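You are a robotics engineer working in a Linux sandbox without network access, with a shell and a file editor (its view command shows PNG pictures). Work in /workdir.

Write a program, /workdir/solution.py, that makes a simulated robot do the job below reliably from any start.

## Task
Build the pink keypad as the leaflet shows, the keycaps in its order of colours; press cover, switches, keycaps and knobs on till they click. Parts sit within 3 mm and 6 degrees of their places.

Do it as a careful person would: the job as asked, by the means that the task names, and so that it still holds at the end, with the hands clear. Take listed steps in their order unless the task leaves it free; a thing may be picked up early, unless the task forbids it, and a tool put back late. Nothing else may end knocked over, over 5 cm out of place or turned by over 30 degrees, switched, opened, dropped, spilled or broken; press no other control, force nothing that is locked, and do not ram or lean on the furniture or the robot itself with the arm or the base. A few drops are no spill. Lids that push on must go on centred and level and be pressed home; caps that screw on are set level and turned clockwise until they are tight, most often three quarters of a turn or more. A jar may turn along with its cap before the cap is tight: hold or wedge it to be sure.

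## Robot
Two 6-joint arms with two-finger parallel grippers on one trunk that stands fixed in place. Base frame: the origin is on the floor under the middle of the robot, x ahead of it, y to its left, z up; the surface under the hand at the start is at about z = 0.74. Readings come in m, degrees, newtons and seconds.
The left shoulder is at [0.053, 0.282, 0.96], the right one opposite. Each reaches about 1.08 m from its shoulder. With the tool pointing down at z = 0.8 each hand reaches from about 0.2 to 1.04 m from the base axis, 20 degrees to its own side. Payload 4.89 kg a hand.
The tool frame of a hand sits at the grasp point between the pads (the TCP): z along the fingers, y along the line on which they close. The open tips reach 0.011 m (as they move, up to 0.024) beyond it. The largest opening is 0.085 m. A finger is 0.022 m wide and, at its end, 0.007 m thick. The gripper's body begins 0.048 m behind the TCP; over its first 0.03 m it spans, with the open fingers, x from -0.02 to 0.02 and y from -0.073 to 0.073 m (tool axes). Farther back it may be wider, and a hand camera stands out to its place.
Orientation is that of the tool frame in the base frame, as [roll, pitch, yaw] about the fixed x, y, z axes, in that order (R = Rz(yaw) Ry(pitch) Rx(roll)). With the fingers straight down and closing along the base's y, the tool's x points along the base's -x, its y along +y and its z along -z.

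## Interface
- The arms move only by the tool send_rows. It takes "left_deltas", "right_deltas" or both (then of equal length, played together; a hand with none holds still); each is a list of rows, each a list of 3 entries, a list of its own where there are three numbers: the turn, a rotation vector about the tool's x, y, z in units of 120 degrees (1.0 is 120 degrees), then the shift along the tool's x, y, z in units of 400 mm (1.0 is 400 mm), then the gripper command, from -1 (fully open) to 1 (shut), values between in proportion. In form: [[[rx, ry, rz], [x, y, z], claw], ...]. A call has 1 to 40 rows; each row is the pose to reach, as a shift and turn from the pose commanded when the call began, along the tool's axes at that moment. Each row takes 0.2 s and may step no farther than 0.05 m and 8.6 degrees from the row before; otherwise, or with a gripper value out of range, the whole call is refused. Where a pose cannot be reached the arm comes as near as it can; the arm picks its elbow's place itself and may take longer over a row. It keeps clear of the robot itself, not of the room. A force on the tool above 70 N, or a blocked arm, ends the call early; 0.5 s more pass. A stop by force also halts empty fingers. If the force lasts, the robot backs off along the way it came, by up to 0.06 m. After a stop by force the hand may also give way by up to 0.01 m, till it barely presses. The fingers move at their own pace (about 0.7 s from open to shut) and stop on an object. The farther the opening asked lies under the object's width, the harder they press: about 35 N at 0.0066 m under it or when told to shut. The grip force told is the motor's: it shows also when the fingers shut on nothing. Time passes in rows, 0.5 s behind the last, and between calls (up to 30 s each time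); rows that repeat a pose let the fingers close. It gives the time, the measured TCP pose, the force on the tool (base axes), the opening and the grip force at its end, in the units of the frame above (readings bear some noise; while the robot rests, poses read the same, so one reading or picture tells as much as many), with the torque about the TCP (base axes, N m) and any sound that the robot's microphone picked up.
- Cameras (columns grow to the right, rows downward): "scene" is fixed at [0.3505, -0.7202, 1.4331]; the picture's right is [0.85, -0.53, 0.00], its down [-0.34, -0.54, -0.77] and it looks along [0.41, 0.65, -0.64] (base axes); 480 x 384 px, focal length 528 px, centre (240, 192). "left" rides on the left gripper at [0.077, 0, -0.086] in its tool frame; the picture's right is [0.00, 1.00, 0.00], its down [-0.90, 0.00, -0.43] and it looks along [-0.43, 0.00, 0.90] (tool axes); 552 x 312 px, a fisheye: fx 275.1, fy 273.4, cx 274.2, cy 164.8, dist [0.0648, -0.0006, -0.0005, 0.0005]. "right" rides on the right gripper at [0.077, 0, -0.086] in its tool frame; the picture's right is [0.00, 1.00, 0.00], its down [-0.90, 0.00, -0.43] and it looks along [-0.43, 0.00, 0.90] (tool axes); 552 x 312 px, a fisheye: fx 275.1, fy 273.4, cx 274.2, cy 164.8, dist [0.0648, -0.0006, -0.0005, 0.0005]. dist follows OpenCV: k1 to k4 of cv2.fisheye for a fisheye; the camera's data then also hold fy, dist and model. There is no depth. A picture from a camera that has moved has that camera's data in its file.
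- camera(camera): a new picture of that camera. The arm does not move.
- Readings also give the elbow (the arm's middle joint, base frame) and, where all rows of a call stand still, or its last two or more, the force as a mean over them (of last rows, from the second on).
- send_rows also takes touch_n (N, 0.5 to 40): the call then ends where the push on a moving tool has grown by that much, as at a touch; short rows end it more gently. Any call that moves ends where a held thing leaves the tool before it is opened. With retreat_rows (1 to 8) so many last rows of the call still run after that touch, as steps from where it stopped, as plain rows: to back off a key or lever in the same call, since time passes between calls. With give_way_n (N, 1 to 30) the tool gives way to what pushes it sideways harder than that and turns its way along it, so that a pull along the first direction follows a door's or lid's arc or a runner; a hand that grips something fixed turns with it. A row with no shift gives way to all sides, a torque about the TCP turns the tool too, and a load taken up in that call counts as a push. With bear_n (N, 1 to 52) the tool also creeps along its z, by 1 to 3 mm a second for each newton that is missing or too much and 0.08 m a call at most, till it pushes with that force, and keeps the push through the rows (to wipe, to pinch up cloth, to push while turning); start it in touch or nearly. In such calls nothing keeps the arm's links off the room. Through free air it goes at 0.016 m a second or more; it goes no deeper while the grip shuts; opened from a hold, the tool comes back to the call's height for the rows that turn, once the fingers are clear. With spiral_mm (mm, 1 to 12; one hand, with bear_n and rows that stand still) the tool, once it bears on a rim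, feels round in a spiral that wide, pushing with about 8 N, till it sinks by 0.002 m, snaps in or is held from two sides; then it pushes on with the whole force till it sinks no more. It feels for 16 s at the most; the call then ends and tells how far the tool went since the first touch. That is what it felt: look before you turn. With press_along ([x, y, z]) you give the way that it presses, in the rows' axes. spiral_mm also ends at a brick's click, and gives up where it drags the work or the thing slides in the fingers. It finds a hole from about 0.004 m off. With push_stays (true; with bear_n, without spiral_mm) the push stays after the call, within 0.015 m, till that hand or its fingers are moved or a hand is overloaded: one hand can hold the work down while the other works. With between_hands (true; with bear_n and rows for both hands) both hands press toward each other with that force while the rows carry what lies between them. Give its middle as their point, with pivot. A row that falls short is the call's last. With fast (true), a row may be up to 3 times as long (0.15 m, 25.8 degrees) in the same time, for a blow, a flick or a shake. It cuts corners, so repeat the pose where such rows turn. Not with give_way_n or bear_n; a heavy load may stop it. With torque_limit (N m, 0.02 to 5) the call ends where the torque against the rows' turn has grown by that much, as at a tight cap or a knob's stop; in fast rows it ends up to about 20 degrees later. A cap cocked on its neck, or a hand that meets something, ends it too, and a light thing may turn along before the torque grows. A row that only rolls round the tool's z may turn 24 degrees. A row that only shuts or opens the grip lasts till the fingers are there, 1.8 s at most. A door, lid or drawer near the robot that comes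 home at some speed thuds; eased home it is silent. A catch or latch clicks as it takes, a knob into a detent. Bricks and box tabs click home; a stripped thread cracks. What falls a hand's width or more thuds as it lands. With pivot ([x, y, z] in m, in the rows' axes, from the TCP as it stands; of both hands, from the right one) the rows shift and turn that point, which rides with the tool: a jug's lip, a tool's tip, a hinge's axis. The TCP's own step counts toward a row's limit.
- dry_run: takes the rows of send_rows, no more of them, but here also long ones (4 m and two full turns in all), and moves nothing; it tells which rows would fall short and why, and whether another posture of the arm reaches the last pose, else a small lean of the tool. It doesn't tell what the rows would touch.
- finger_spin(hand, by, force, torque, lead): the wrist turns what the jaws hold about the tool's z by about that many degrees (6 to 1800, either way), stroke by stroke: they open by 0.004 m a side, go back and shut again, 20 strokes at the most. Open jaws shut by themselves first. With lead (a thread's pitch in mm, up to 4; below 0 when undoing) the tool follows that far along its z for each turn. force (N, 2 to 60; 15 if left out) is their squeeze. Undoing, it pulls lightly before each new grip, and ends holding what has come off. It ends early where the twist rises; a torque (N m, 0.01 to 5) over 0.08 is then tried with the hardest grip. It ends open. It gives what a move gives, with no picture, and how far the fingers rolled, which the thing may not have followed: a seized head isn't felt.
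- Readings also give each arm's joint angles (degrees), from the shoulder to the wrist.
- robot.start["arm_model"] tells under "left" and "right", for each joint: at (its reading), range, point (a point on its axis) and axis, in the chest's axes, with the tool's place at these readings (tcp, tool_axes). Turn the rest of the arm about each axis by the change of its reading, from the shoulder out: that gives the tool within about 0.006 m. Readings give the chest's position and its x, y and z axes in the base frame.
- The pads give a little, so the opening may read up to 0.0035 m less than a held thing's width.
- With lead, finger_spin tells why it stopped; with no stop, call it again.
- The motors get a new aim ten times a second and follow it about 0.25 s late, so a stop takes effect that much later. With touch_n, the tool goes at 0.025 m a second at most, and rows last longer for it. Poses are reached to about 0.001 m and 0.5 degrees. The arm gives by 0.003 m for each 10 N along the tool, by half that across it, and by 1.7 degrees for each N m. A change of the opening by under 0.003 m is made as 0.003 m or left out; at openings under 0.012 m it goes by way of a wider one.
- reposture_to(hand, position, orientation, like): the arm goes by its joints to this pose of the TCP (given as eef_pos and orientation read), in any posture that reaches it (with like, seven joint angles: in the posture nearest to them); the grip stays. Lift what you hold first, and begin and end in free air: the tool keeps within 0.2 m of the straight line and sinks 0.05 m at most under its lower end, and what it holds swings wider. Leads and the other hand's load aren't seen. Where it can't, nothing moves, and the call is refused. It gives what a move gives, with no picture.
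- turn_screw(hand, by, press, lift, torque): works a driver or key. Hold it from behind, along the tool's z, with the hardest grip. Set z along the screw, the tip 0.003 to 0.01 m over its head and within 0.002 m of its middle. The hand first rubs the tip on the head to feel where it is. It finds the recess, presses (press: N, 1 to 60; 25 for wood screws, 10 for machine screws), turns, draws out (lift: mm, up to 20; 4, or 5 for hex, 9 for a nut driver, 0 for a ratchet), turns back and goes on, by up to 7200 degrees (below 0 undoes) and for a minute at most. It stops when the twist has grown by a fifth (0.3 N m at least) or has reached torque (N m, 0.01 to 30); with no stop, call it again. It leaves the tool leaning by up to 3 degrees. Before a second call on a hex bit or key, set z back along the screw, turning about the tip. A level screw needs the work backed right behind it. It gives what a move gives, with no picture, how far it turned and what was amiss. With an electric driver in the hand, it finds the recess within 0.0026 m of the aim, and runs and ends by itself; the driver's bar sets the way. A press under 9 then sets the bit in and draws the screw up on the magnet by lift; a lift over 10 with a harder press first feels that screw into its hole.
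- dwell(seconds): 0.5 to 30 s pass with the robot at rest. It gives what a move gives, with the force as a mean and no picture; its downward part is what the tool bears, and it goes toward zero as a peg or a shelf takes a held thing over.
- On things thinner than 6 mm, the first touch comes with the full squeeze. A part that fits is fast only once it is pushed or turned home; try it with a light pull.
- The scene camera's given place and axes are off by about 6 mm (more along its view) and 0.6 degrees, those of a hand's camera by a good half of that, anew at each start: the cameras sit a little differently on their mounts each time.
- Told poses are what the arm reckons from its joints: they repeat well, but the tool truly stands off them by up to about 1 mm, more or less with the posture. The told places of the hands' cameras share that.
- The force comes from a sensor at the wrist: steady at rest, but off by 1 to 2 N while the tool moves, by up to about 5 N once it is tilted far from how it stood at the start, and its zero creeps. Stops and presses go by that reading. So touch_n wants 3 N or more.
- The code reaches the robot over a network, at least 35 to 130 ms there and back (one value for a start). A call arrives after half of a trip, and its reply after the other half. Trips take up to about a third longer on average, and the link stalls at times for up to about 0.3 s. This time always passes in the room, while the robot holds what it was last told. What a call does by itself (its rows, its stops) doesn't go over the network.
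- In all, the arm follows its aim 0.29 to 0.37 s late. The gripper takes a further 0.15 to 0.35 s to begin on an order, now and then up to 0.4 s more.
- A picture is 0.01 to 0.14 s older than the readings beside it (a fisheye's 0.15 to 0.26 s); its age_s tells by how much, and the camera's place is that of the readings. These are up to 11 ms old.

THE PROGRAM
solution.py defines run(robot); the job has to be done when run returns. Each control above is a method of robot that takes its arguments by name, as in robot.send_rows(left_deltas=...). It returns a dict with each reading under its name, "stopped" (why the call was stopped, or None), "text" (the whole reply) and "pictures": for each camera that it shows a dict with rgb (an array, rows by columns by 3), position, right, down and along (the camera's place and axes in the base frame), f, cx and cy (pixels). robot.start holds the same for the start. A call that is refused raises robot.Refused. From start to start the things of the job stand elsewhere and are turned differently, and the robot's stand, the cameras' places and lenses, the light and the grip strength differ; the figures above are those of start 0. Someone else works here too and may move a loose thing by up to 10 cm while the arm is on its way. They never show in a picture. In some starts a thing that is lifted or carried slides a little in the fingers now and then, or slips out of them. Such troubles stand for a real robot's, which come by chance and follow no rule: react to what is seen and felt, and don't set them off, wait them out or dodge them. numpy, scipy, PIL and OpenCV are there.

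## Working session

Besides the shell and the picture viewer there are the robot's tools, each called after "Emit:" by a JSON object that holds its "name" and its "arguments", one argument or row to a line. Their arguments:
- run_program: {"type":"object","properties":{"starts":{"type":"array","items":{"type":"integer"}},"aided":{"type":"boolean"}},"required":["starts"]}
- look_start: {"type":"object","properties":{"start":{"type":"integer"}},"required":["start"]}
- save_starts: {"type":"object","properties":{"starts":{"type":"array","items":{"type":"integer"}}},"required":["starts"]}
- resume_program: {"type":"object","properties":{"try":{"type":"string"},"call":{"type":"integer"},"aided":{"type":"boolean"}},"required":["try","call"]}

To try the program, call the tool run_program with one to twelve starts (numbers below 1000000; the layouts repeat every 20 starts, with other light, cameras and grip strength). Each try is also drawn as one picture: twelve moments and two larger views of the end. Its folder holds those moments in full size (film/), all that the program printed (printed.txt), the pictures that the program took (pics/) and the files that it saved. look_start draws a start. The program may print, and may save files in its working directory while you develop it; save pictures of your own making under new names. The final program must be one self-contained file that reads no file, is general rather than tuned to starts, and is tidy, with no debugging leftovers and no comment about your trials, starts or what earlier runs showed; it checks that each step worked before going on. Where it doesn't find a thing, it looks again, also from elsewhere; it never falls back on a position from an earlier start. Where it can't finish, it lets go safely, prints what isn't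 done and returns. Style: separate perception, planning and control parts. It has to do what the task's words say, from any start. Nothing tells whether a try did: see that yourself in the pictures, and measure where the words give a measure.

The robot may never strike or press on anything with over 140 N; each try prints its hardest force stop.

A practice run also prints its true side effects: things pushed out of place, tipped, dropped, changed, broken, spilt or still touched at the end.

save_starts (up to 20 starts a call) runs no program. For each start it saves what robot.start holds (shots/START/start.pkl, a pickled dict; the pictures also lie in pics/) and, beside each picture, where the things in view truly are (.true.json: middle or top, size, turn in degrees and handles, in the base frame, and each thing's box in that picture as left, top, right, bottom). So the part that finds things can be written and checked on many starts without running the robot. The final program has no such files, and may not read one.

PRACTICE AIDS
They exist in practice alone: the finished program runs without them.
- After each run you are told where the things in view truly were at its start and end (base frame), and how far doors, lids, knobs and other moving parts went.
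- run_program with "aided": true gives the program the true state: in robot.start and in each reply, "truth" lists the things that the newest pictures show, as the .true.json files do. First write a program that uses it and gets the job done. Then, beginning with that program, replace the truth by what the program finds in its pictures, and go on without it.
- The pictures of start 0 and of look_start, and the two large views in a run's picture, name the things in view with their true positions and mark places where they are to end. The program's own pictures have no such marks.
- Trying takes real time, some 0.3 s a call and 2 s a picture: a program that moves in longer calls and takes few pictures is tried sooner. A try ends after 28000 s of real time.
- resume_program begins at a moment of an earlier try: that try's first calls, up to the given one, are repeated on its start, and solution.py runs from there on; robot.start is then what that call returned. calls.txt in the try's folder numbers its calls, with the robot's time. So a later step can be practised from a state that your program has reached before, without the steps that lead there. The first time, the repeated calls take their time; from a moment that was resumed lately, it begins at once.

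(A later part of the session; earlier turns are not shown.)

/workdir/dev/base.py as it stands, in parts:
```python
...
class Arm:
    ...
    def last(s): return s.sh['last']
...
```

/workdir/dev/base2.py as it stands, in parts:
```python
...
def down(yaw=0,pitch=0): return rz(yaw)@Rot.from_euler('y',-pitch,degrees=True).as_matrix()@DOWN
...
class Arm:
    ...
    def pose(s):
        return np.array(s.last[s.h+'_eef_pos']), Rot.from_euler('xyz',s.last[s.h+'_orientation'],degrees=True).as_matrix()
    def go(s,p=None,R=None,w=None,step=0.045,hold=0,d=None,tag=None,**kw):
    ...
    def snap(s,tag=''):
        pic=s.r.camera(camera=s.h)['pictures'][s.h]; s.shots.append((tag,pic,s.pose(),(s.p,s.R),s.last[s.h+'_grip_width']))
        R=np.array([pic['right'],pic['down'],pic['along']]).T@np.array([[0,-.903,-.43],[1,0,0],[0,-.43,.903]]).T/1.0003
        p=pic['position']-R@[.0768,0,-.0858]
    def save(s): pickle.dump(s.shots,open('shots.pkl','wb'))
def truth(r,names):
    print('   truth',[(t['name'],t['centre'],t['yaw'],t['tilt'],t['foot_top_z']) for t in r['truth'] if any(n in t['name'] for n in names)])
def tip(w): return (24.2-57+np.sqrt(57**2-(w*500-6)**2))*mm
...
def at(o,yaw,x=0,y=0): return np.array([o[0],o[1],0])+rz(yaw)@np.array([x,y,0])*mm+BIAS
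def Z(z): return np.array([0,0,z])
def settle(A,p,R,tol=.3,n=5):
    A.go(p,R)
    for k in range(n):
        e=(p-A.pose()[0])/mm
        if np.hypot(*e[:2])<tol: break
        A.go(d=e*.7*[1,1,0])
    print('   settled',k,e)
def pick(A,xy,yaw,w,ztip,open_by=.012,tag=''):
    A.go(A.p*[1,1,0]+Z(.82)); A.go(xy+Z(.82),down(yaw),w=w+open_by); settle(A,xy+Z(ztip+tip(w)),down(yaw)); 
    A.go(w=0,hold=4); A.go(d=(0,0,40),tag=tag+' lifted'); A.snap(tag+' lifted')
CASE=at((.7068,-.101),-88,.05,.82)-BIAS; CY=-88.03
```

View /workdir/viz/a.png

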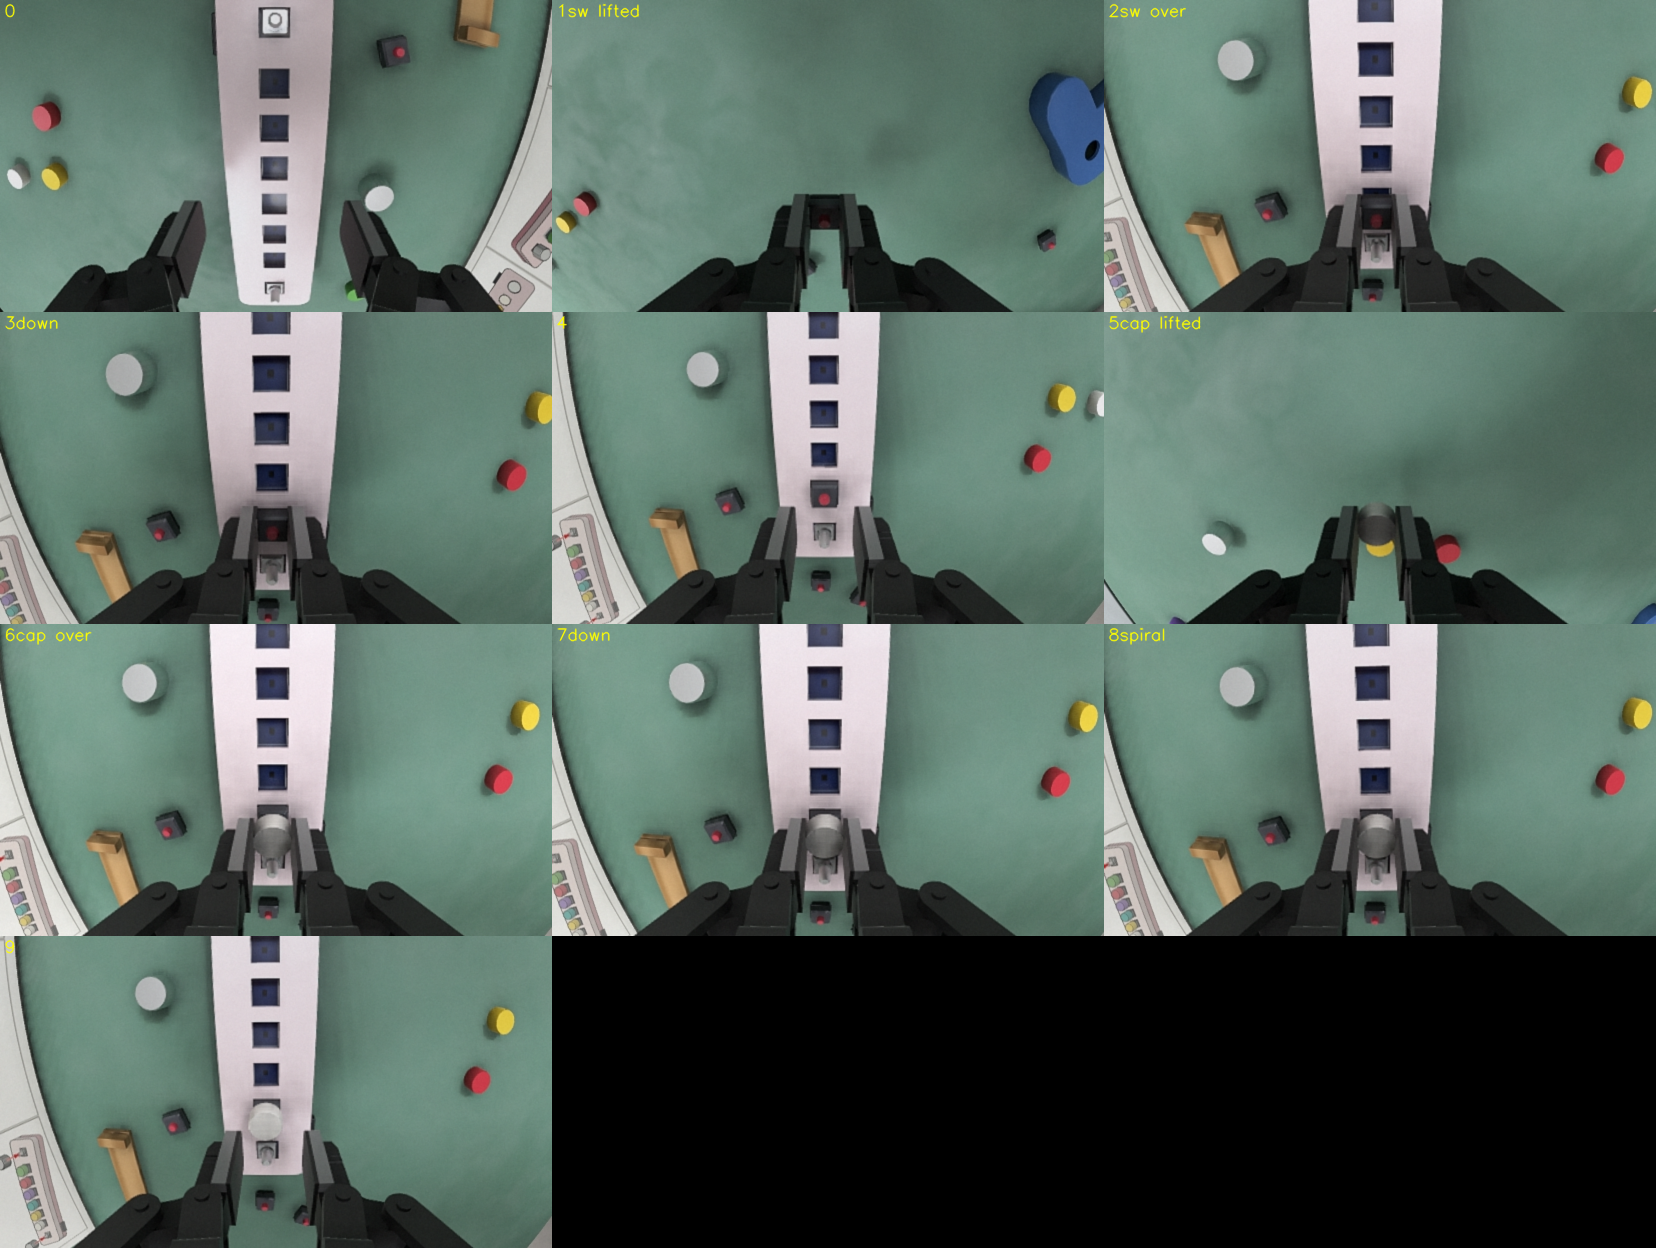

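```bash
cd /workdir; ls; ls runs dev viz; cat dev/base2.py; cat dev/e6.py
```

```text
dev
last.sh
montage.py
pics
runs
shots
shots.sh
solution.py
start0
v.py
viz
dev:
base.py
base2.py
cal0.pkl
e1.py
e2.py
e3.py
e4.py
e5.py
e6.py
g1.py
g2.py
g3.py
g4.py
g5.py
g6.py
geo.py

runs:
002_start0
003_start0
004_start0
005_start0
006_start0
007_start0
008_start0

viz:
a.png
b.png
c.png
m0.png
m1.png
s0.png
import numpy as np, pickle, time
from scipy.spatial.transform import Rotation as Rot
np.set_printoptions(suppress=True,linewidth=200,precision=2)
DOWN=np.diag([-1.,1.,-1.]); mm=1e-3
def rz(d): return Rot.from_euler('z',d,degrees=True).as_matrix()
def down(yaw=0,pitch=0): return rz(yaw)@Rot.from_euler('y',-pitch,degrees=True).as_matrix()@DOWN
def claw(w): return float(np.clip(1-2*w/0.085,-1,1))
class Arm:
    def __init__(s,robot,hand):
        s.r=robot; s.h=hand; s.grip=-1.0; s.last=robot.start; s.p,s.R=s.pose(); s.shots=[]
    def pose(s):
        return np.array(s.last[s.h+'_eef_pos']), Rot.from_euler('xyz',s.last[s.h+'_orientation'],degrees=True).as_matrix()
    def go(s,p=None,R=None,w=None,step=0.045,hold=0,d=None,tag=None,**kw):
        if w is not None: s.grip=claw(w)
        R=s.R if R is None else R; p=s.p if p is None else np.array(p,float)
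        if d is not None: p=p+np.array(d)*mm
        rv=Rot.from_matrix(s.R.T@R).as_rotvec(); dp=s.R.T@(p-s.p)
        n=max(1,int(np.ceil(max(np.linalg.norm(dp)/step,np.degrees(np.linalg.norm(rv))/8))))
        rows=[[(rv*k/n/np.radians(120)).tolist(),(dp*k/n/.4).tolist(),s.grip] for k in range(1,n+1)]
        rows+=[rows[-1]]*hold
        s.last=s.r.send_rows(**{s.h+'_deltas':rows},**kw); s.p,s.R=p,R
        if tag is not None: s.show(tag)
        if s.last['stopped'] or 'bear_n' in kw: s.p=s.pose()[0]
        elif not kw and np.linalg.norm(s.p-s.pose()[0])>.0015 and np.linalg.norm(s.last[s.h+'_ft_force'])<2.5: s.p=s.pose()[0]
        return s.last
    def show(s,tag=''):
        r=s.last; h=s.h; p,R=s.pose()
        print(tag,r['time'],p*1e3,np.degrees(Rot.from_matrix(R@s.R.T).as_rotvec()).round(1),'F',r[h+'_ft_force'],'T',r[h+'_torque'],'w',r[h+'_grip_width'],r[h+'_grip_force'],'|',[l[:230].replace("the force on the tool changed by as much as was asked; the commanded pose now lies on the row","touch")[:200] for l in r['text'].split('\n') if not l.startswith(('left','right','chest','time'))])
    def snap(s,tag=''):
        pic=s.r.camera(camera=s.h)['pictures'][s.h]; s.shots.append((tag,pic,s.pose(),(s.p,s.R),s.last[s.h+'_grip_width']))
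        R=np.array([pic['right'],pic['down'],pic['along']]).T@np.array([[0,-.903,-.43],[1,0,0],[0,-.43,.903]]).T/1.0003
        p=pic['position']-R@[.0768,0,-.0858]
    def save(s): pickle.dump(s.shots,open('shots.pkl','wb'))
def truth(r,names):
    print('   truth',[(t['name'],t['centre'],t['yaw'],t['tilt'],t['foot_top_z']) for t in r['truth'] if any(n in t['name'] for n in names)])
def tip(w): return (24.2-57+np.sqrt(57**2-(w*500-6)**2))*mm
BIAS=np.array([-.6,.15,0])*mm
def at(o,yaw,x=0,y=0): return np.array([o[0],o[1],0])+rz(yaw)@np.array([x,y,0])*mm+BIAS
def Z(z): return np.array([0,0,z])
def settle(A,p,R,tol=.3,n=5):
    A.go(p,R)
    for k in range(n):
        e=(p-A.pose()[0])/mm
        if np.hypot(*e[:2])<tol: break
        A.go(d=e*.7*[1,1,0])
    print('   settled',k,e)
def pick(A,xy,yaw,w,ztip,open_by=.012,tag=''):
    A.go(A.p*[1,1,0]+Z(.82)); A.go(xy+Z(.82),down(yaw),w=w+open_by); settle(A,xy+Z(ztip+tip(w)),down(yaw)); 
    A.go(w=0,hold=4); A.go(d=(0,0,40),tag=tag+' lifted'); A.snap(tag+' lifted')
CASE=at((.7068,-.101),-88,.05,.82)-BIAS; CY=-88.03
def push(A,n,tag):
    for k in range(n):
        A.go(d=(0,0,-1.5),tag=tag)
        if 'click' in A.last['text']: break
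def run(robot):
    A=Arm(robot,'right'); A.grip=1; A.R=down(CY)
    try:
        push(A,14,'cover')
        A.go(A.pose()[0]); A.go(w=.062,hold=3,tag='open'); A.go(d=(0,0,40)); A.snap(); truth(A.last,['cover','case'])
        S=at((.655,.107),141,-.11,-.81)-BIAS
        pick(A,at(S,0),141-180,.0156,.7456,tag='sw')
        A.go(at(CASE,CY,-55)+Z(.815),down(CY+180)); settle(A,at(CASE,CY,-55)+Z(.7456+.0228+tip(.0156)+.003),down(CY+180)); A.snap('sw over')
        A.go(d=(0,0,-12),touch_n=4,step=.002,tag='sw down'); A.snap('down')
        if A.p[2]>.7456+.0228+tip(.0156)-.002: A.go(hold=5,bear_n=8,spiral_mm=2,tag='spiral'); A.snap('spiral')
        push(A,10,'sw')
        A.go(A.pose()[0]); A.go(w=.026,hold=3,tag='open'); A.go(d=(0,0,30)); A.snap(); truth(A.last,['switch','cover'])
        pick(A,at((.5058,-.113),0),0,.018,.7425,tag='cap')
        A.go(at(CASE,CY,-55)+Z(.82),down(CY+180)); settle(A,at(CASE,CY,-55)+Z(.7425+.033+tip(.018)+.003),down(CY+180)); A.snap('cap over')
        A.go(d=(0,0,-12),touch_n=4,step=.002,tag='cap down'); A.snap('down')
        A.go(hold=5,bear_n=20,spiral_mm=2,tag='spiral'); A.snap('spiral')
        A.go(w=.028,hold=3,tag='open'); A.go(d=(0,0,30)); A.snap(); truth(A.last,['white'])
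    finally:
        A.save()
```

```bash
cd /workdir; cat dev/geo.py; cat dev/g1.py; cat dev/g4.py; cat montage.py v.py last.sh shots.sh
```

```text
import numpy as np, cv2, pickle
from scipy.spatial.transform import Rotation as Rot
from scipy.optimize import least_squares
from scipy.ndimage import map_coordinates
def T(p=(0,0,0),R=None):
    M=np.eye(4); M[:3,3]=p
    if R is not None: M[:3,:3]=R
    return M
def exp6(v): return T(v[:3],Rot.from_rotvec(v[3:]).as_matrix())
def ap(M,P): return np.asarray(P)@M[:3,:3].T+M[:3,3]
def rz(d): return Rot.from_euler('z',d,degrees=True).as_matrix()
class View:
    def __init__(s,pic):
        s.pic=pic; s.rgb=pic['rgb']; s.im=cv2.GaussianBlur(s.rgb.astype(np.float32),(0,0),0.6)
        R=np.array([pic['right'],pic['down'],pic['along']]).T
        U,_,V=np.linalg.svd(R); s.told=T(pic['position'],U@V); s.M=s.told.copy()
    def pc(s,Q):
        p=s.pic; r=np.hypot(Q[...,0],Q[...,1])+1e-12; th=np.arctan2(r,Q[...,2]); t2=th*th; k=p['dist']
        d=th*(1+t2*(k[0]+t2*(k[1]+t2*(k[2]+t2*k[3]))))/r
        return np.stack([p['cx']+p['f']*d*Q[...,0],p['cy']+p['fy']*d*Q[...,1]],-1)
    def proj(s,P,M=None):
        M=s.M if M is None else M
        return s.pc((P-M[:3,3])@M[:3,:3])
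    def ray(s,uv):
        p=s.pic; uv=np.asarray(uv,float); x=(uv[...,0]-p['cx'])/p['f']; y=(uv[...,1]-p['cy'])/p['fy']; d=np.hypot(x,y)+1e-12; th=d.copy(); k=p['dist']
        for _ in range(8):
            t2=th*th; th=d/(1+t2*(k[0]+t2*(k[1]+t2*(k[2]+t2*k[3]))))
        return np.stack([np.sin(th)*x/d,np.sin(th)*y/d,np.cos(th)],-1)@s.M[:3,:3].T
    def hit(s,uv,z):
        d=s.ray(uv); return s.M[:3,3]+d*((z-s.M[2,3])/d[...,2])[...,None]
    def ortho(s,M,xr,yr,res):
        X,Y=np.meshgrid(np.arange(*xr,res),np.arange(*yr,res)); P=ap(M,np.stack([X,Y,0*X],-1)); uv=s.proj(P).astype(np.float32)
        return cv2.remap(s.rgb,uv[...,0],uv[...,1],cv2.INTER_CUBIC)
    def edges(s,P,Tn,rad):
        uv=s.proj(P); t=s.proj(P+1e-4*Tn)-uv; t/=np.linalg.norm(t,axis=1)[:,None]+1e-12; n=np.stack([t[:,1],-t[:,0]],1)
        ss=np.arange(-rad-1,rad+1.01,.25); G=(uv[:,None]+ss[None,:,None]*n[:,None]).astype(np.float32)
        pr=sum(cv2.remap(s.im,G[...,0]+o*t[:,None,0].astype(np.float32),G[...,1]+o*t[:,None,1].astype(np.float32),cv2.INTER_CUBIC) for o in(-1,0,1))/3
        g=np.linalg.norm(pr[:,4:]-pr[:,:-4],axis=2); sm=ss[2:-2]
        k=np.argmax(g[:,1:-1],1)+1; i=np.arange(len(P)); a,b,c=g[i,k-1],g[i,k],g[i,k+1]
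        off=sm[k]+.25*np.clip(.5*(a-c)/(a-2*b+c-1e-9),-1,1)
        h,w=s.rgb.shape[:2]
        ok=(b>=a)&(b>=c)&(uv[:,0]>3)&(uv[:,0]<w-4)&(uv[:,1]>3)&(uv[:,1]<h-4)
        return uv+off[:,None]*n,n,b,ok
def seg(a,b,n,m=.08):
    a,b=np.array(a,float),np.array(b,float); t=np.linspace(m,1-m,n)[:,None]
    return a+(b-a)*t,np.tile((b-a)/np.linalg.norm(b-a),(n,1))
def rect(cx,cy,hx,hy,z,nx,ny,r=0,m=.08):
    return cat([seg((cx-hx+r,cy-hy,z),(cx+hx-r,cy-hy,z),nx,m),seg((cx+hx,cy-hy+r,z),(cx+hx,cy+hy-r,z),ny,m),seg((cx+hx-r,cy+hy,z),(cx-hx+r,cy+hy,z),nx,m),seg((cx-hx,cy+hy-r,z),(cx-hx,cy-hy+r,z),ny,m)])
def circ(cx,cy,r,z,n):
    a=np.linspace(0,2*np.pi,n,endpoint=False)
    return np.stack([cx+r*np.cos(a),cy+r*np.sin(a),z+0*a],1),np.stack([-np.sin(a),np.cos(a),0*a],1)
def cat(l): return tuple(np.concatenate(x) for x in zip(*l))
def overlay(v,P,sc=3,pts=None):
    im=cv2.resize(v.rgb[:,:,::-1],None,fx=sc,fy=sc,interpolation=cv2.INTER_CUBIC)
    for u in v.proj(P): cv2.circle(im,tuple(np.round(((u+.5)*sc-.5)*8).astype(int).clip(-9999*8,9999*8)),6,(0,0,255),-1,cv2.LINE_AA,3)
    if pts is not None:
        for u in pts: cv2.circle(im,tuple(np.round(((u+.5)*sc-.5)*8).astype(int)),6,(255,255,0),-1,cv2.LINE_AA,3)
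    return im
import sys; sys.path[:0]=['dev','.']
from geo import *
from montage import montage
np.set_printoptions(suppress=True,linewidth=200,precision=3)
S=pickle.load(open('runs/003_start0/e2.pkl','rb'))
V=[View(s[1]) for s in S]
X=np.array([np.linalg.inv(T(*s[2]))@v.told for s,v in zip(S,V)])
print('cam in tool',X[:,:3,3].mean(0)*1e3,X[:,:3,3].std(0)*1e3); rr=Rot.from_matrix(X[:,:3,:3]); print(rr.mean().as_matrix().round(5),np.degrees((rr*rr.mean().inv()).as_rotvec()).std(0))
mm=1e-3
def cover(g):
    L,W,h,pitch,e,h2=g*mm
    return cat([rect(0,0,L,W,0,30,8,.008,.02)]+[rect((i-2.5)*pitch,0,h,h,0,4,4,0,.2) for i in range(6)]+[rect(k*e,0,h2,h2,0,4,4,0,.2) for k in(-1,1)])
g=np.array([104,26,7,22,83,7.])
M0=T((.62,-.1,.751),rz(-90))
def sc(x): return np.r_[x[:3]*mm,np.radians(x[3:])]
idx=list(range(12))
def far(v,M,g):  # drop edges where the hole's wall shows
    P,Tn=cover(g); P=ap(M,P); Tn=Tn@M[:3,:3].T
    return P,Tn
x=np.zeros(12); x[2]=5
def poses(x): return exp6(sc(x[:6])), M0@exp6(sc(x[6:12]))
for it,rad in enumerate([6,5,4,3,2,1.5,1.5,1.5]):
    C,M=poses(x); obs=[]
    for i in idx:
        v=V[i]; v.M=v.told@C; P,Tn=far(v,M,g); q,n,b,ok=v.edges(P,Tn,rad); ok&=b>20; obs.append((q,n,ok))
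    def res(y):
        C,M=poses(y); gg=y[12:18].copy() if it>3 else g
        P=ap(M,cover(gg)[0])
        return np.concatenate([(((V[i].proj(P,V[i].told@C)-q)*n).sum(1))[ok] for i,(q,n,ok) in zip(idx,obs)]+[[(y[12]-104)*.1]])
    r=least_squares(res,np.r_[x,g],loss='cauchy',f_scale=max(.3,rad/5)); x=r.x[:12]
    if it>3: g=r.x[12:]
    print(it,x,g,np.median(abs(r.fun)))
C,M=poses(x)
for i,(q,n,ok) in zip(idx,obs):
    v=V[i]; P0=cover(g)[0]
    def res(y): return (((v.proj(ap(T(y[:3]*mm)@M@exp6(sc(np.r_[0,0,0,y[3:]])),P0))-q)*n).sum(1))[ok]
    r=least_squares(res,np.zeros(6),loss='cauchy',f_scale=.3)
    r2=least_squares(lambda y:res(np.r_[y[:3],0,0,y[3]]),np.zeros(4),loss='cauchy',f_scale=.3)
    print(i,r.x,np.median(abs(r.fun)).round(3),r2.x,np.median(abs(r2.fun)).round(3))
pickle.dump((C,M),open('dev/cal0.pkl','wb'))
from g3 import *
def fit(model,g0,M0,idx,free,rads=(5,4,3,2,1.5,1.5),thr=8,show=None,six=False):
    keys=list(g0); g=dict(g0); x=np.zeros(6); dv=np.zeros((len(idx),3))
    def pose(x): return M0@exp6(np.r_[x[:2]*mm,x[2]*mm*six,np.radians(x[3:5])*six,np.radians(x[5])])
    for it,rad in enumerate(rads):
        obs=[]; M=pose(x)
        for j,i in enumerate(idx):
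            v=V[i]; Mi=T(dv[j]*mm)@M; P,Tn,vis=model(g,ap(np.linalg.inv(Mi),v.M[:3,3])/mm)
            q,n,b,ok=v.edges(ap(Mi,P*mm),Tn@M[:3,:3].T,rad); obs.append((q,n,ok&vis&(b>thr)))
        def res(y):
            gg=dict(g); gg.update(zip(free,y[6+dv.size:])); M=pose(y[:6]); d=y[6:6+dv.size].reshape(-1,3); P=model(gg,np.zeros(3))[0]*mm
            return np.concatenate([(((V[i].proj(ap(T(d[j]*mm)@M,P))-q)*n).sum(1))[ok] for j,(i,(q,n,ok)) in enumerate(zip(idx,obs))]+[d.ravel()*2,(y[6+dv.size:]-[g0[k] for k in free])*.05,y[:6]*.001])
        r=least_squares(res,np.r_[x,dv.ravel(),[g[k] for k in free]],loss='cauchy',f_scale=max(.3,rad/5))
        x=r.x[:6]; dv=r.x[6:6+dv.size].reshape(-1,3); g.update(zip(free,r.x[6+dv.size:]))
    print(x,{k:round(float(v),2) for k,v in g.items()},np.median(abs(r.fun)).round(2),abs(dv).max().round(2))
    M=pose(x); ims=[]
    for j,i in enumerate(idx):
        if show and i in show:
            Mi=T(dv[j]*mm)@M; P,Tn,vis=model(g,ap(np.linalg.inv(Mi),V[i].M[:3,3])/mm)
            P=ap(Mi,P[vis]*mm); im=overlay(V[i],P,3); u=V[i].proj(P)*3; a=np.maximum(u.min(0)-20,0).astype(int); b=(u.max(0)+20).astype(int)
            ims.append(im[a[1]:b[1],a[0]:b[0]][::-1,::-1].copy())
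    return M,ims
def vis_all(c): return c+(np.ones(len(c[0]),bool),)
def facing(c,cam,sign=1):
    n=np.stack([c[1][:,1],-c[1][:,0],0*c[1][:,0]],1)
    return c+((((cam-c[0])*n).sum(1)*sign/np.linalg.norm(cam-c[0],axis=1))>.2,)
def case(g,cam):
    l=[facing(rect(0,0,g['ix'],g['iy'],g['lipz'],24,6,5,.02),cam,-1),
       facing(rect(0,0,g['ox'],g['oy'],g['stepz'],24,6,8,.02),cam),
       facing(rect(0,0,g['ox'],g['oy'],g['botz'],24,6,8,.02),cam),
       facing(rect(0,0,g['ix'],g['iy'],g['floorz'],24,6,5,.02),cam,-1)]
    for a in(-1,1):
        for b in(-1,1): l.append(vis_all(circ(a*g['px'],b*g['py'],g['pr'],g['pz'],14)))
    return cat(l)
def board(g,cam):
    l=[facing(rect(0,0,g['hx'],g['hy'],g['t'],24,6,4,.02),cam,-1),facing(rect(0,0,g['hx'],g['hy'],g['t'],24,6,4,.02),cam,1),facing(rect(0,0,g['hx'],g['hy'],0,24,6,4,.02),cam,1)]
    for a in(-1,1):
        l.append(vis_all(circ(a*g['px'],g['py'],g['pr'],g['t'],8)))
        l.append(vis_all(rect(a*g['ex'],0,g['eh'],g['eh'],g['ez'],4,4,0,.2)))
    l.append(vis_all(rect(0,g['uy'],g['uhx'],g['uhy'],g['uz'],5,3,0,.2)))
    return cat(l)
def switch(g,cam):
    return cat([facing(rect(0,0,g['b'],g['b'],0,7,7,0,.15),cam),facing(rect(0,0,g['f'],g['f'],g['fz'],7,7,0,.1),cam),facing(rect(0,0,g['t'],g['t'],g['tz'],7,7,0,.15),cam,-1),facing(rect(0,0,g['t'],g['t'],g['tz'],7,7,0,.15),cam),facing(circ(0,0,g['s'],g['sz'],16),cam,-1),facing(circ(0,0,g['s2'],g['tz'],16),cam)])
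def bat(g,cam):
    return cat([facing(rect(0,0,g['x'],g['y'],0,10,6,2,.05),cam),facing(rect(0,0,g['x'],g['y'],g['z'],10,6,2,.05),cam,-1),vis_all(seg((g['b'],-8,g['z']),(g['b'],8,g['z']),6)),vis_all(seg((-g['b'],-8,g['z']),(-g['b'],8,g['z']),6))])
def cyl(g,cam):
    return cat([facing(circ(0,0,g['r'],0,32),cam),vis_all(circ(0,0,g['r'],g['z'],32))])
if __name__=='__main__':
    g=dict(ix=99,iy=21,lipz=13,ox=104,oy=26,stepz=11,botz=0,floorz=2,px=66,py=13,pr=3.5,pz=16)
    M,a=fit(case,g,T((.7068,-.101,.74),rz(-88)),range(12,23),list(g),show=[14,21])
    g=dict(hx=96,hy=20,t=1.6,px=66,py=13,pr=2.2,ex=83,eh=6,ez=7,uy=16.5,uhx=6,uhy=3.5,uz=4)
    M,b=fit(board,g,T((.531,.033,.74),rz(-145)),range(23,32),list(g),show=[25,30])
    montage(a+b,1,'viz/a.png',.8)
    g=dict(b=6.8,f=7.8,fz=5,t=6,tz=11,s=2.3,sz=15,s2=2.5)
    M,a=fit(switch,g,T((.655,.107,.74),rz(141)),[32,33,34],list(g),show=[32,33,34],rads=(4,3,2,1.5),thr=4)
    g=dict(x=28,y=9,z=11,b=8)
    M,b=fit(bat,g,T((.728,-.279,.74),rz(-3)),[36,37],list(g),show=[])
    g=dict(r=9,z=10)
    M,c=fit(cyl,g,T((.505,-.113,.74)),[35,30,31],list(g),show=[35])
    montage(a+b+c,4,'viz/b.png',1.6)
import sys, cv2, numpy as np
def montage(files, cols, out, scale=1.0, labels=None):
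    ims=[cv2.imread(f) if isinstance(f,str) else f for f in files]
    ims=[cv2.resize(i,None,fx=scale,fy=scale,interpolation=cv2.INTER_CUBIC if scale>1 else cv2.INTER_AREA) for i in ims]
    h=max(i.shape[0] for i in ims); w=max(i.shape[1] for i in ims)
    rows=(len(ims)+cols-1)//cols
    M=np.zeros((rows*h,cols*w,3),np.uint8)
    for k,i in enumerate(ims):
        i=i.copy()
        if labels: cv2.putText(i,str(labels[k]),(4,16),cv2.FONT_HERSHEY_SIMPLEX,0.55,(0,255,255),1,cv2.LINE_AA)
        M[(k//cols)*h:(k//cols)*h+i.shape[0],(k%cols)*w:(k%cols)*w+i.shape[1]]=i
    cv2.imwrite(out,M)
import pickle,sys,cv2,numpy as np
from montage import montage
def bgr(p): return p['rgb'][:,:,::-1].copy()
d=$(ls -d /workdir/runs/* | tail -1); echo $d; cut -c1-${1:-260} $d/printed.txt
cd /workdir; d=$(ls -d /workdir/runs/* | tail -1); python3 -c "
from v import *
S=pickle.load(open('$d/shots.pkl','rb'))
I=range(len(S))[${1:-:}]
montage([bgr(S[i][1]) for i in I],3,'viz/a.png',1,[str(i)+S[i][0] for i in I])
"
```

```bash
cd /workdir; cat runs/008_start0/calls.txt | cut -c1-150 | tail -40; ./last.sh 230 | tail -30; cat shots/0/pics/*scene*.true.json | head -c 3000
```

```text
93 125.9 s camera
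94 127.7 s send_rows
95 127.8 s camera
96 128.8 s send_rows
97 129.7 s send_rows
98 130.8 s send_rows
99 131.7 s send_rows
100 132.6 s send_rows
101 133.5 s send_rows
102 134.4 s send_rows
103 135.4 s send_rows
104 136.4 s send_rows
105 137.3 s send_rows
106 138.2 s send_rows
107 140.1 s send_rows
108 141.1 s send_rows
109 141.2 s camera
110 142.1 s send_rows
111 145.2 s send_rows
112 146.4 s send_rows
113 147.3 s send_rows
114 148.3 s send_rows
115 150.4 s send_rows
116 151.3 s send_rows
117 151.4 s camera
118 154.6 s send_rows
119 155.5 s send_rows
120 156.4 s send_rows
121 157.4 s send_rows
122 158.3 s send_rows
123 159.2 s send_rows
124 160.2 s send_rows
125 160.3 s camera
126 161.9 s send_rows
127 162.1 s camera
128 179.5 s send_rows
129 179.6 s camera
130 182.0 s send_rows
131 182.9 s send_rows
132 183.0 s camera
cover 105.5 [ 707.1 -100.7  774.6] [ 0.1 -0.2  0.1] F [-7.9, -1.0, 30.7] T [-0.01, 0.12, 0.01] w 0.0521 34.7 | []
cover 106.4 [ 707.2 -100.7  774.5] [ 0.1 -0.3  0. ] F [-8.3, -1.6, 32.0] T [0.03, 0.11, 0.0] w 0.0521 34.6 | []
cover 107.3 [ 707.3 -100.4  773.7] [ 0.2 -0.4  0. ] F [-8.8, -1.7, 32.8] T [0.04, 0.07, -0.02] w 0.0521 34.8 | []
cover 108.2 [ 707.1 -100.5  770.8] [ 0.1 -0.6  0. ] F [-9.4, -0.6, 30.2] T [-0.03, -0.12, -0.05] w 0.0521 34.4 | []
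cover 109.2 [ 707.1 -100.5  770.8] [ 0.1 -0.6  0. ] F [-8.0, -0.8, 31.7] T [-0.05, -0.04, -0.04] w 0.0521 35.3 | []
open 112.0 [ 707.2 -100.5  771. ] [ 0.1 -0.3  0. ] F [-0.9, -0.2, 0.5] T [0.04, -0.13, 0.0] w 0.0623 0.0 | []
   truth [('keypad case', [0.705, -0.101, 0.75], -88.0, 0, [0.74, 0.76]), ('keypad cover', [0.707, -0.101, 0.758], -88.0, 0, [0.752, 0.763])]
   settled 0 [-0.1   0.01  0.27]
sw lifted 120.6 [654.9 107.2 810.1] [0.1 0.1 0. ] F [-1.1, 0.3, 0.3] T [-0.04, -0.14, 0.0] w 0.0144 34.6 | []
   settled 0 [-0.17  0.1  -0.43]
sw down 127.7 [705.2 -46.4 789.1] [ 0.3  0.  -0.2] F [-1.1, -0.6, 1.3] T [0.06, -0.16, 0.01] w 0.0144 35.2 | ["stopped in row 6 (right hand): touch's line, as far along as the tool got"]
sw 128.8 [705.3 -46.4 789. ] [ 0.3  0.  -0.2] F [-1.8, -0.8, 4.7] T [0.05, -0.16, 0.01] w 0.0144 34.0 | []
sw 129.7 [705.3 -46.3 788.9] [ 0.2 -0.2 -0.2] F [-0.5, -1.9, 6.3] T [-0.05, -0.16, 0.02] w 0.0144 35.0 | []
sw 130.8 [705.5 -46.7 787.9] [ 0.2  0.  -0.2] F [-2.4, -1.7, 7.4] T [0.0, -0.04, 0.01] w 0.0144 34.4 | ['heard: snap']
sw 131.7 [705.4 -46.6 787.9] [ 0.1 -0.2 -0.2] F [-1.5, -2.6, 10.3] T [-0.09, -0.06, 0.01] w 0.0144 34.5 | []
sw 132.6 [705.4 -46.6 787.9] [ 0.1 -0.2 -0.2] F [-2.1, -3.0, 12.6] T [-0.09, -0.08, 0.01] w 0.0144 34.7 | []
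sw 133.5 [705.4 -46.6 787.9] [ 0.1 -0.2 -0.2] F [-3.3, -3.3, 16.5] T [-0.13, -0.05, 0.01] w 0.0144 35.1 | []
sw 134.4 [705.4 -46.6 787.9] [ 0.1 -0.2 -0.2] F [-3.9, -3.9, 18.5] T [-0.09, -0.03, 0.01] w 0.0144 35.1 | []
sw 135.4 [705.4 -46.5 787.9] [ 0.1 -0.2 -0.2] F [-4.8, -4.5, 23.0] T [-0.11, 0.03, 0.01] w 0.0144 34.9 | []
sw 136.4 [705.5 -46.5 787.9] [ 0.1 -0.2 -0.2] F [-5.4, -4.8, 24.4] T [-0.11, 0.05, 0.01] w 0.0144 35.0 | []
sw 137.3 [705.5 -46.5 787.9] [ 0.1 -0.3 -0.2] F [-6.6, -5.6, 29.1] T [-0.09, 0.07, 0.01] w 0.0144 34.7 | []
open 140.1 [705.6 -46.5 788. ] [ 0.2  0.  -0.2] F [-1.0, -0.1, 0.0] T [0.01, -0.15, 0.01] w 0.0264 0.1 | []
   truth [('keypad cover', [0.707, -0.101, 0.758], -88.0, 0, [0.752, 0.763]), ('key switch', [0.705, -0.046, 0.766], -88.0, 0, [0.758, 0.774]), ('key switch', [0.706, 0.045, 0.748], 89.0, 0, [0.74, 0.755]), ('key switch', [0.672, 
   settled 2 [-0.2   0.15  0.22]
cap lifted 151.3 [ 505.4 -113.2  806.7] [0.  0.1 0. ] F [-0.3, -0.2, -0.1] T [0.02, -0.06, 0.0] w 0.0181 34.2 | []
   settled 4 [ 0.63 -0.3  -0.08]
cap down 161.9 [705.4 -45.7 797.9] [ 0.  -0.1  0. ] F [0.0, -0.5, 1.1] T [0.1, 0.0, 0.0] w 0.0181 34.9 | ["stopped in row 5 (right hand): touch's line, as far along as the tool got"]
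spiral 179.5 [705.2 -46.5 797.8] [ 0.2 -0.6 -1. ] F [3.6, 1.1, 6.4] T [0.1, -0.19, 0.0] w 0.0181 34.9 | ['the right tool went since the first touch: [-0.0004, -0.0008, 0.0002]']
open 182.0 [705.3 -46.3 798. ] [ 0.2 -0.6 -1. ] F [-0.4, -0.9, -0.6] T [0.14, -0.05, 0.0] w 0.0276 0.1 | []
   truth [('white keycap', [0.706, -0.047, 0.776], 178.0, 0, [0.771, 0.781])]
{"time_s": 0.0, "things": [{"name": "keypad case", "centre": [0.704, -0.101, 0.75], "size": [0.208, 0.057, 0.02], "yaw": -88.0, "tilt": 0, "foot_top_z": [0.74, 0.76], "box": [183, 197, 263, 275]}, {"name": "keypad battery", "centre": [0.728, -0.279, 0.745], "size": [0.056, 0.018, 0.011], "yaw": -3.0, "tilt": 0, "foot_top_z": [0.74, 0.751], "box": [269, 281, 302, 304]}, {"name": "keypad board", "centre": [0.531, 0.033, 0.75], "size": [0.192, 0.04, 0.02], "yaw": -145.0, "tilt": 0, "foot_top_z": [0.74, 0.76], "box": [66, 193, 138, 264]}, {"name": "keypad cover", "centre": [0.62, -0.1, 0.746], "size": [0.208, 0.052, 0.011], "yaw": -90.0, "tilt": 0, "foot_top_z": [0.74, 0.751], "box": [143, 212, 219, 296]}, {"name": "key switch", "centre": [0.655, 0.107, 0.748], "size": [0.016, 0.016, 0.015], "yaw": 141.0, "tilt": 0, "foot_top_z": [0.74, 0.755]}, {"name": "white keycap", "centre": [0.505, -0.113, 0.745], "size": [0.018, 0.018, 0.01], "yaw": 86.0, "tilt": 0, "foot_top_z": [0.74, 0.75], "box": [116, 276, 127, 287]}, {"name": "key switch", "centre": [0.706, 0.045, 0.748], "size": [0.016, 0.016, 0.015], "yaw": 89.0, "tilt": 0, "foot_top_z": [0.74, 0.755], "box": [179, 186, 189, 195]}, {"name": "yellow keycap", "centre": [0.547, -0.111, 0.745], "size": [0.018, 0.018, 0.01], "yaw": 161.0, "tilt": 0, "foot_top_z": [0.74, 0.75], "box": [139, 265, 150, 277]}, {"name": "key switch", "centre": [0.672, 0.063, 0.748], "size": [0.016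, 0.016, 0.015], "yaw": -24.0, "tilt": 0, "foot_top_z": [0.74, 0.755], "box": [161, 187, 169, 196]}, {"name": "teal keycap", "centre": [0.931, -0.373, 0.745], "size": [0.018, 0.018, 0.01], "yaw": -1.0, "tilt": 0, "foot_top_z": [0.74, 0.75], "box": [407, 275, 419, 287]}, {"name": "key switch", "centre": [0.829, 0.213, 0.748], "size": [0.016, 0.016, 0.015], "yaw": -95.0, "tilt": 0, "foot_top_z": [0.74, 0.755], "box": [193, 130, 202, 138]}, {"name": "purple keycap", "centre": [0.682, -0.336, 0.745], "size": [0.018, 0.018, 0.01], "yaw": 155.0, "tilt": 0, "foot_top_z": [0.74, 0.75], "box": [277, 323, 289, 336]}, {"name": "key switch", "centre": [0.768, -0.027, 0.748], "size": [0.016, 0.016, 0.015], "yaw": -71.0, "tilt": 0, "foot_top_z": [0.74, 0.755], "box": [223, 195, 233, 205]}, {"name": "red keycap", "centre": [0.555, -0.066, 0.745], "size": [0.018, 0.018, 0.01], "yaw": 157.0, "tilt": 0, "foot_top_z": [0.74, 0.75], "box": [132, 247, 143, 258]}, {"name": "key switch", "centre": [0.752, 0.071, 0.748], "size": [0.016, 0.016, 0.015], "yaw": -104.0, "tilt": 0, "foot_top_z": [0.74, 0.755], "box": [194, 173, 202, 181]}, {"name": "green keycap", "centre": [0.779, -0.212, 0.745], "size": [0.018, 0.018, 0.01], "yaw": 73.0, "tilt": 0, "foot_top_z": [0.74, 0.75], "box": [281, 250, 292, 261]}]}
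```

View /workdir/start0/pics/000_scene.png

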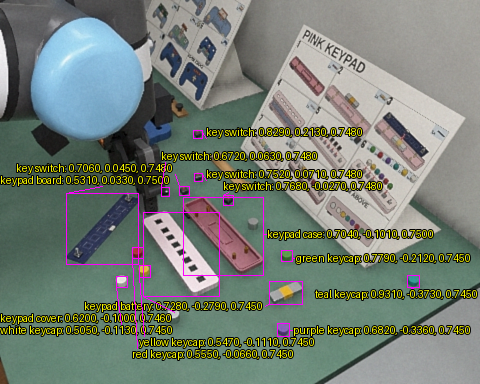

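```bash
cd /workdir; python3 - <<'E'
import json,numpy as np
c=json.load(open('start0/pics/000_scene.json')); print(c)
d=np.array(c['along'])+np.array(c['right'])*(253-c['cx'])/c['f']+np.array(c['down'])*(223-c['cy'])/c['f']
p=np.array(c['position']); print(p+d*(0.75-p[2])/d[2])
E
cat > dev/e7.py <<'E'
def push(A,n,tag,step=1.5):
    for k in range(n):
        A.go(d=(0,0,-step),tag=tag)
        if 'snap' in A.last['text']: break
def run(robot):
    A=Arm(robot,'right'); A.grip=1; A.R=down(CY+180)
    try:
        push(A,12,'cap')
        A.go(d=(0,0,-2),tag='more')
        A.go(A.pose()[0]); A.go(w=.028,hold=3,tag='open'); A.go(d=(0,0,40)); A.snap(); truth(A.last,['white','switch'])
        A.go((.79,-.11,.83),down(0)); A.snap('knob'); truth(A.last,['knob'])
        K=[t for t in A.last['truth'] if 'knob' in t['name']][0]['centre']
        pick(A,at(K,0),CY+180,.02,.7445,tag='knob')
        A.go(at(CASE,CY,-83)+Z(.83),down(CY+180)); settle(A,at(CASE,CY,-83)+Z(.7445+.036+tip(.02)+.003),down(CY+180)); A.snap('knob over')
        A.go(d=(0,0,-16),touch_n=4,step=.002,tag='knob down'); A.snap('down')
        push(A,12,'knob')
        A.go(d=(0,0,-2),tag='more')
        A.go(A.pose()[0]); A.go(w=.03,hold=3,tag='open'); A.go(d=(0,0,40)); A.snap(); truth(A.last,['knob'])
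    finally:
        A.save()
E
cat dev/base2.py dev/e7.py > solution.py
```

```text
{'position': [0.3505, -0.7202, 1.4331], 'right': [0.8487, -0.5288, 0.0], 'down': [-0.3387, -0.5435, -0.768], 'along': [0.4062, 0.6518, -0.6404], 'f': 527.5, 'cx': 240.0, 'cy': 192.0, 'age_s': 0.036}
[ 0.75626558 -0.11552656  0.75      ]
```

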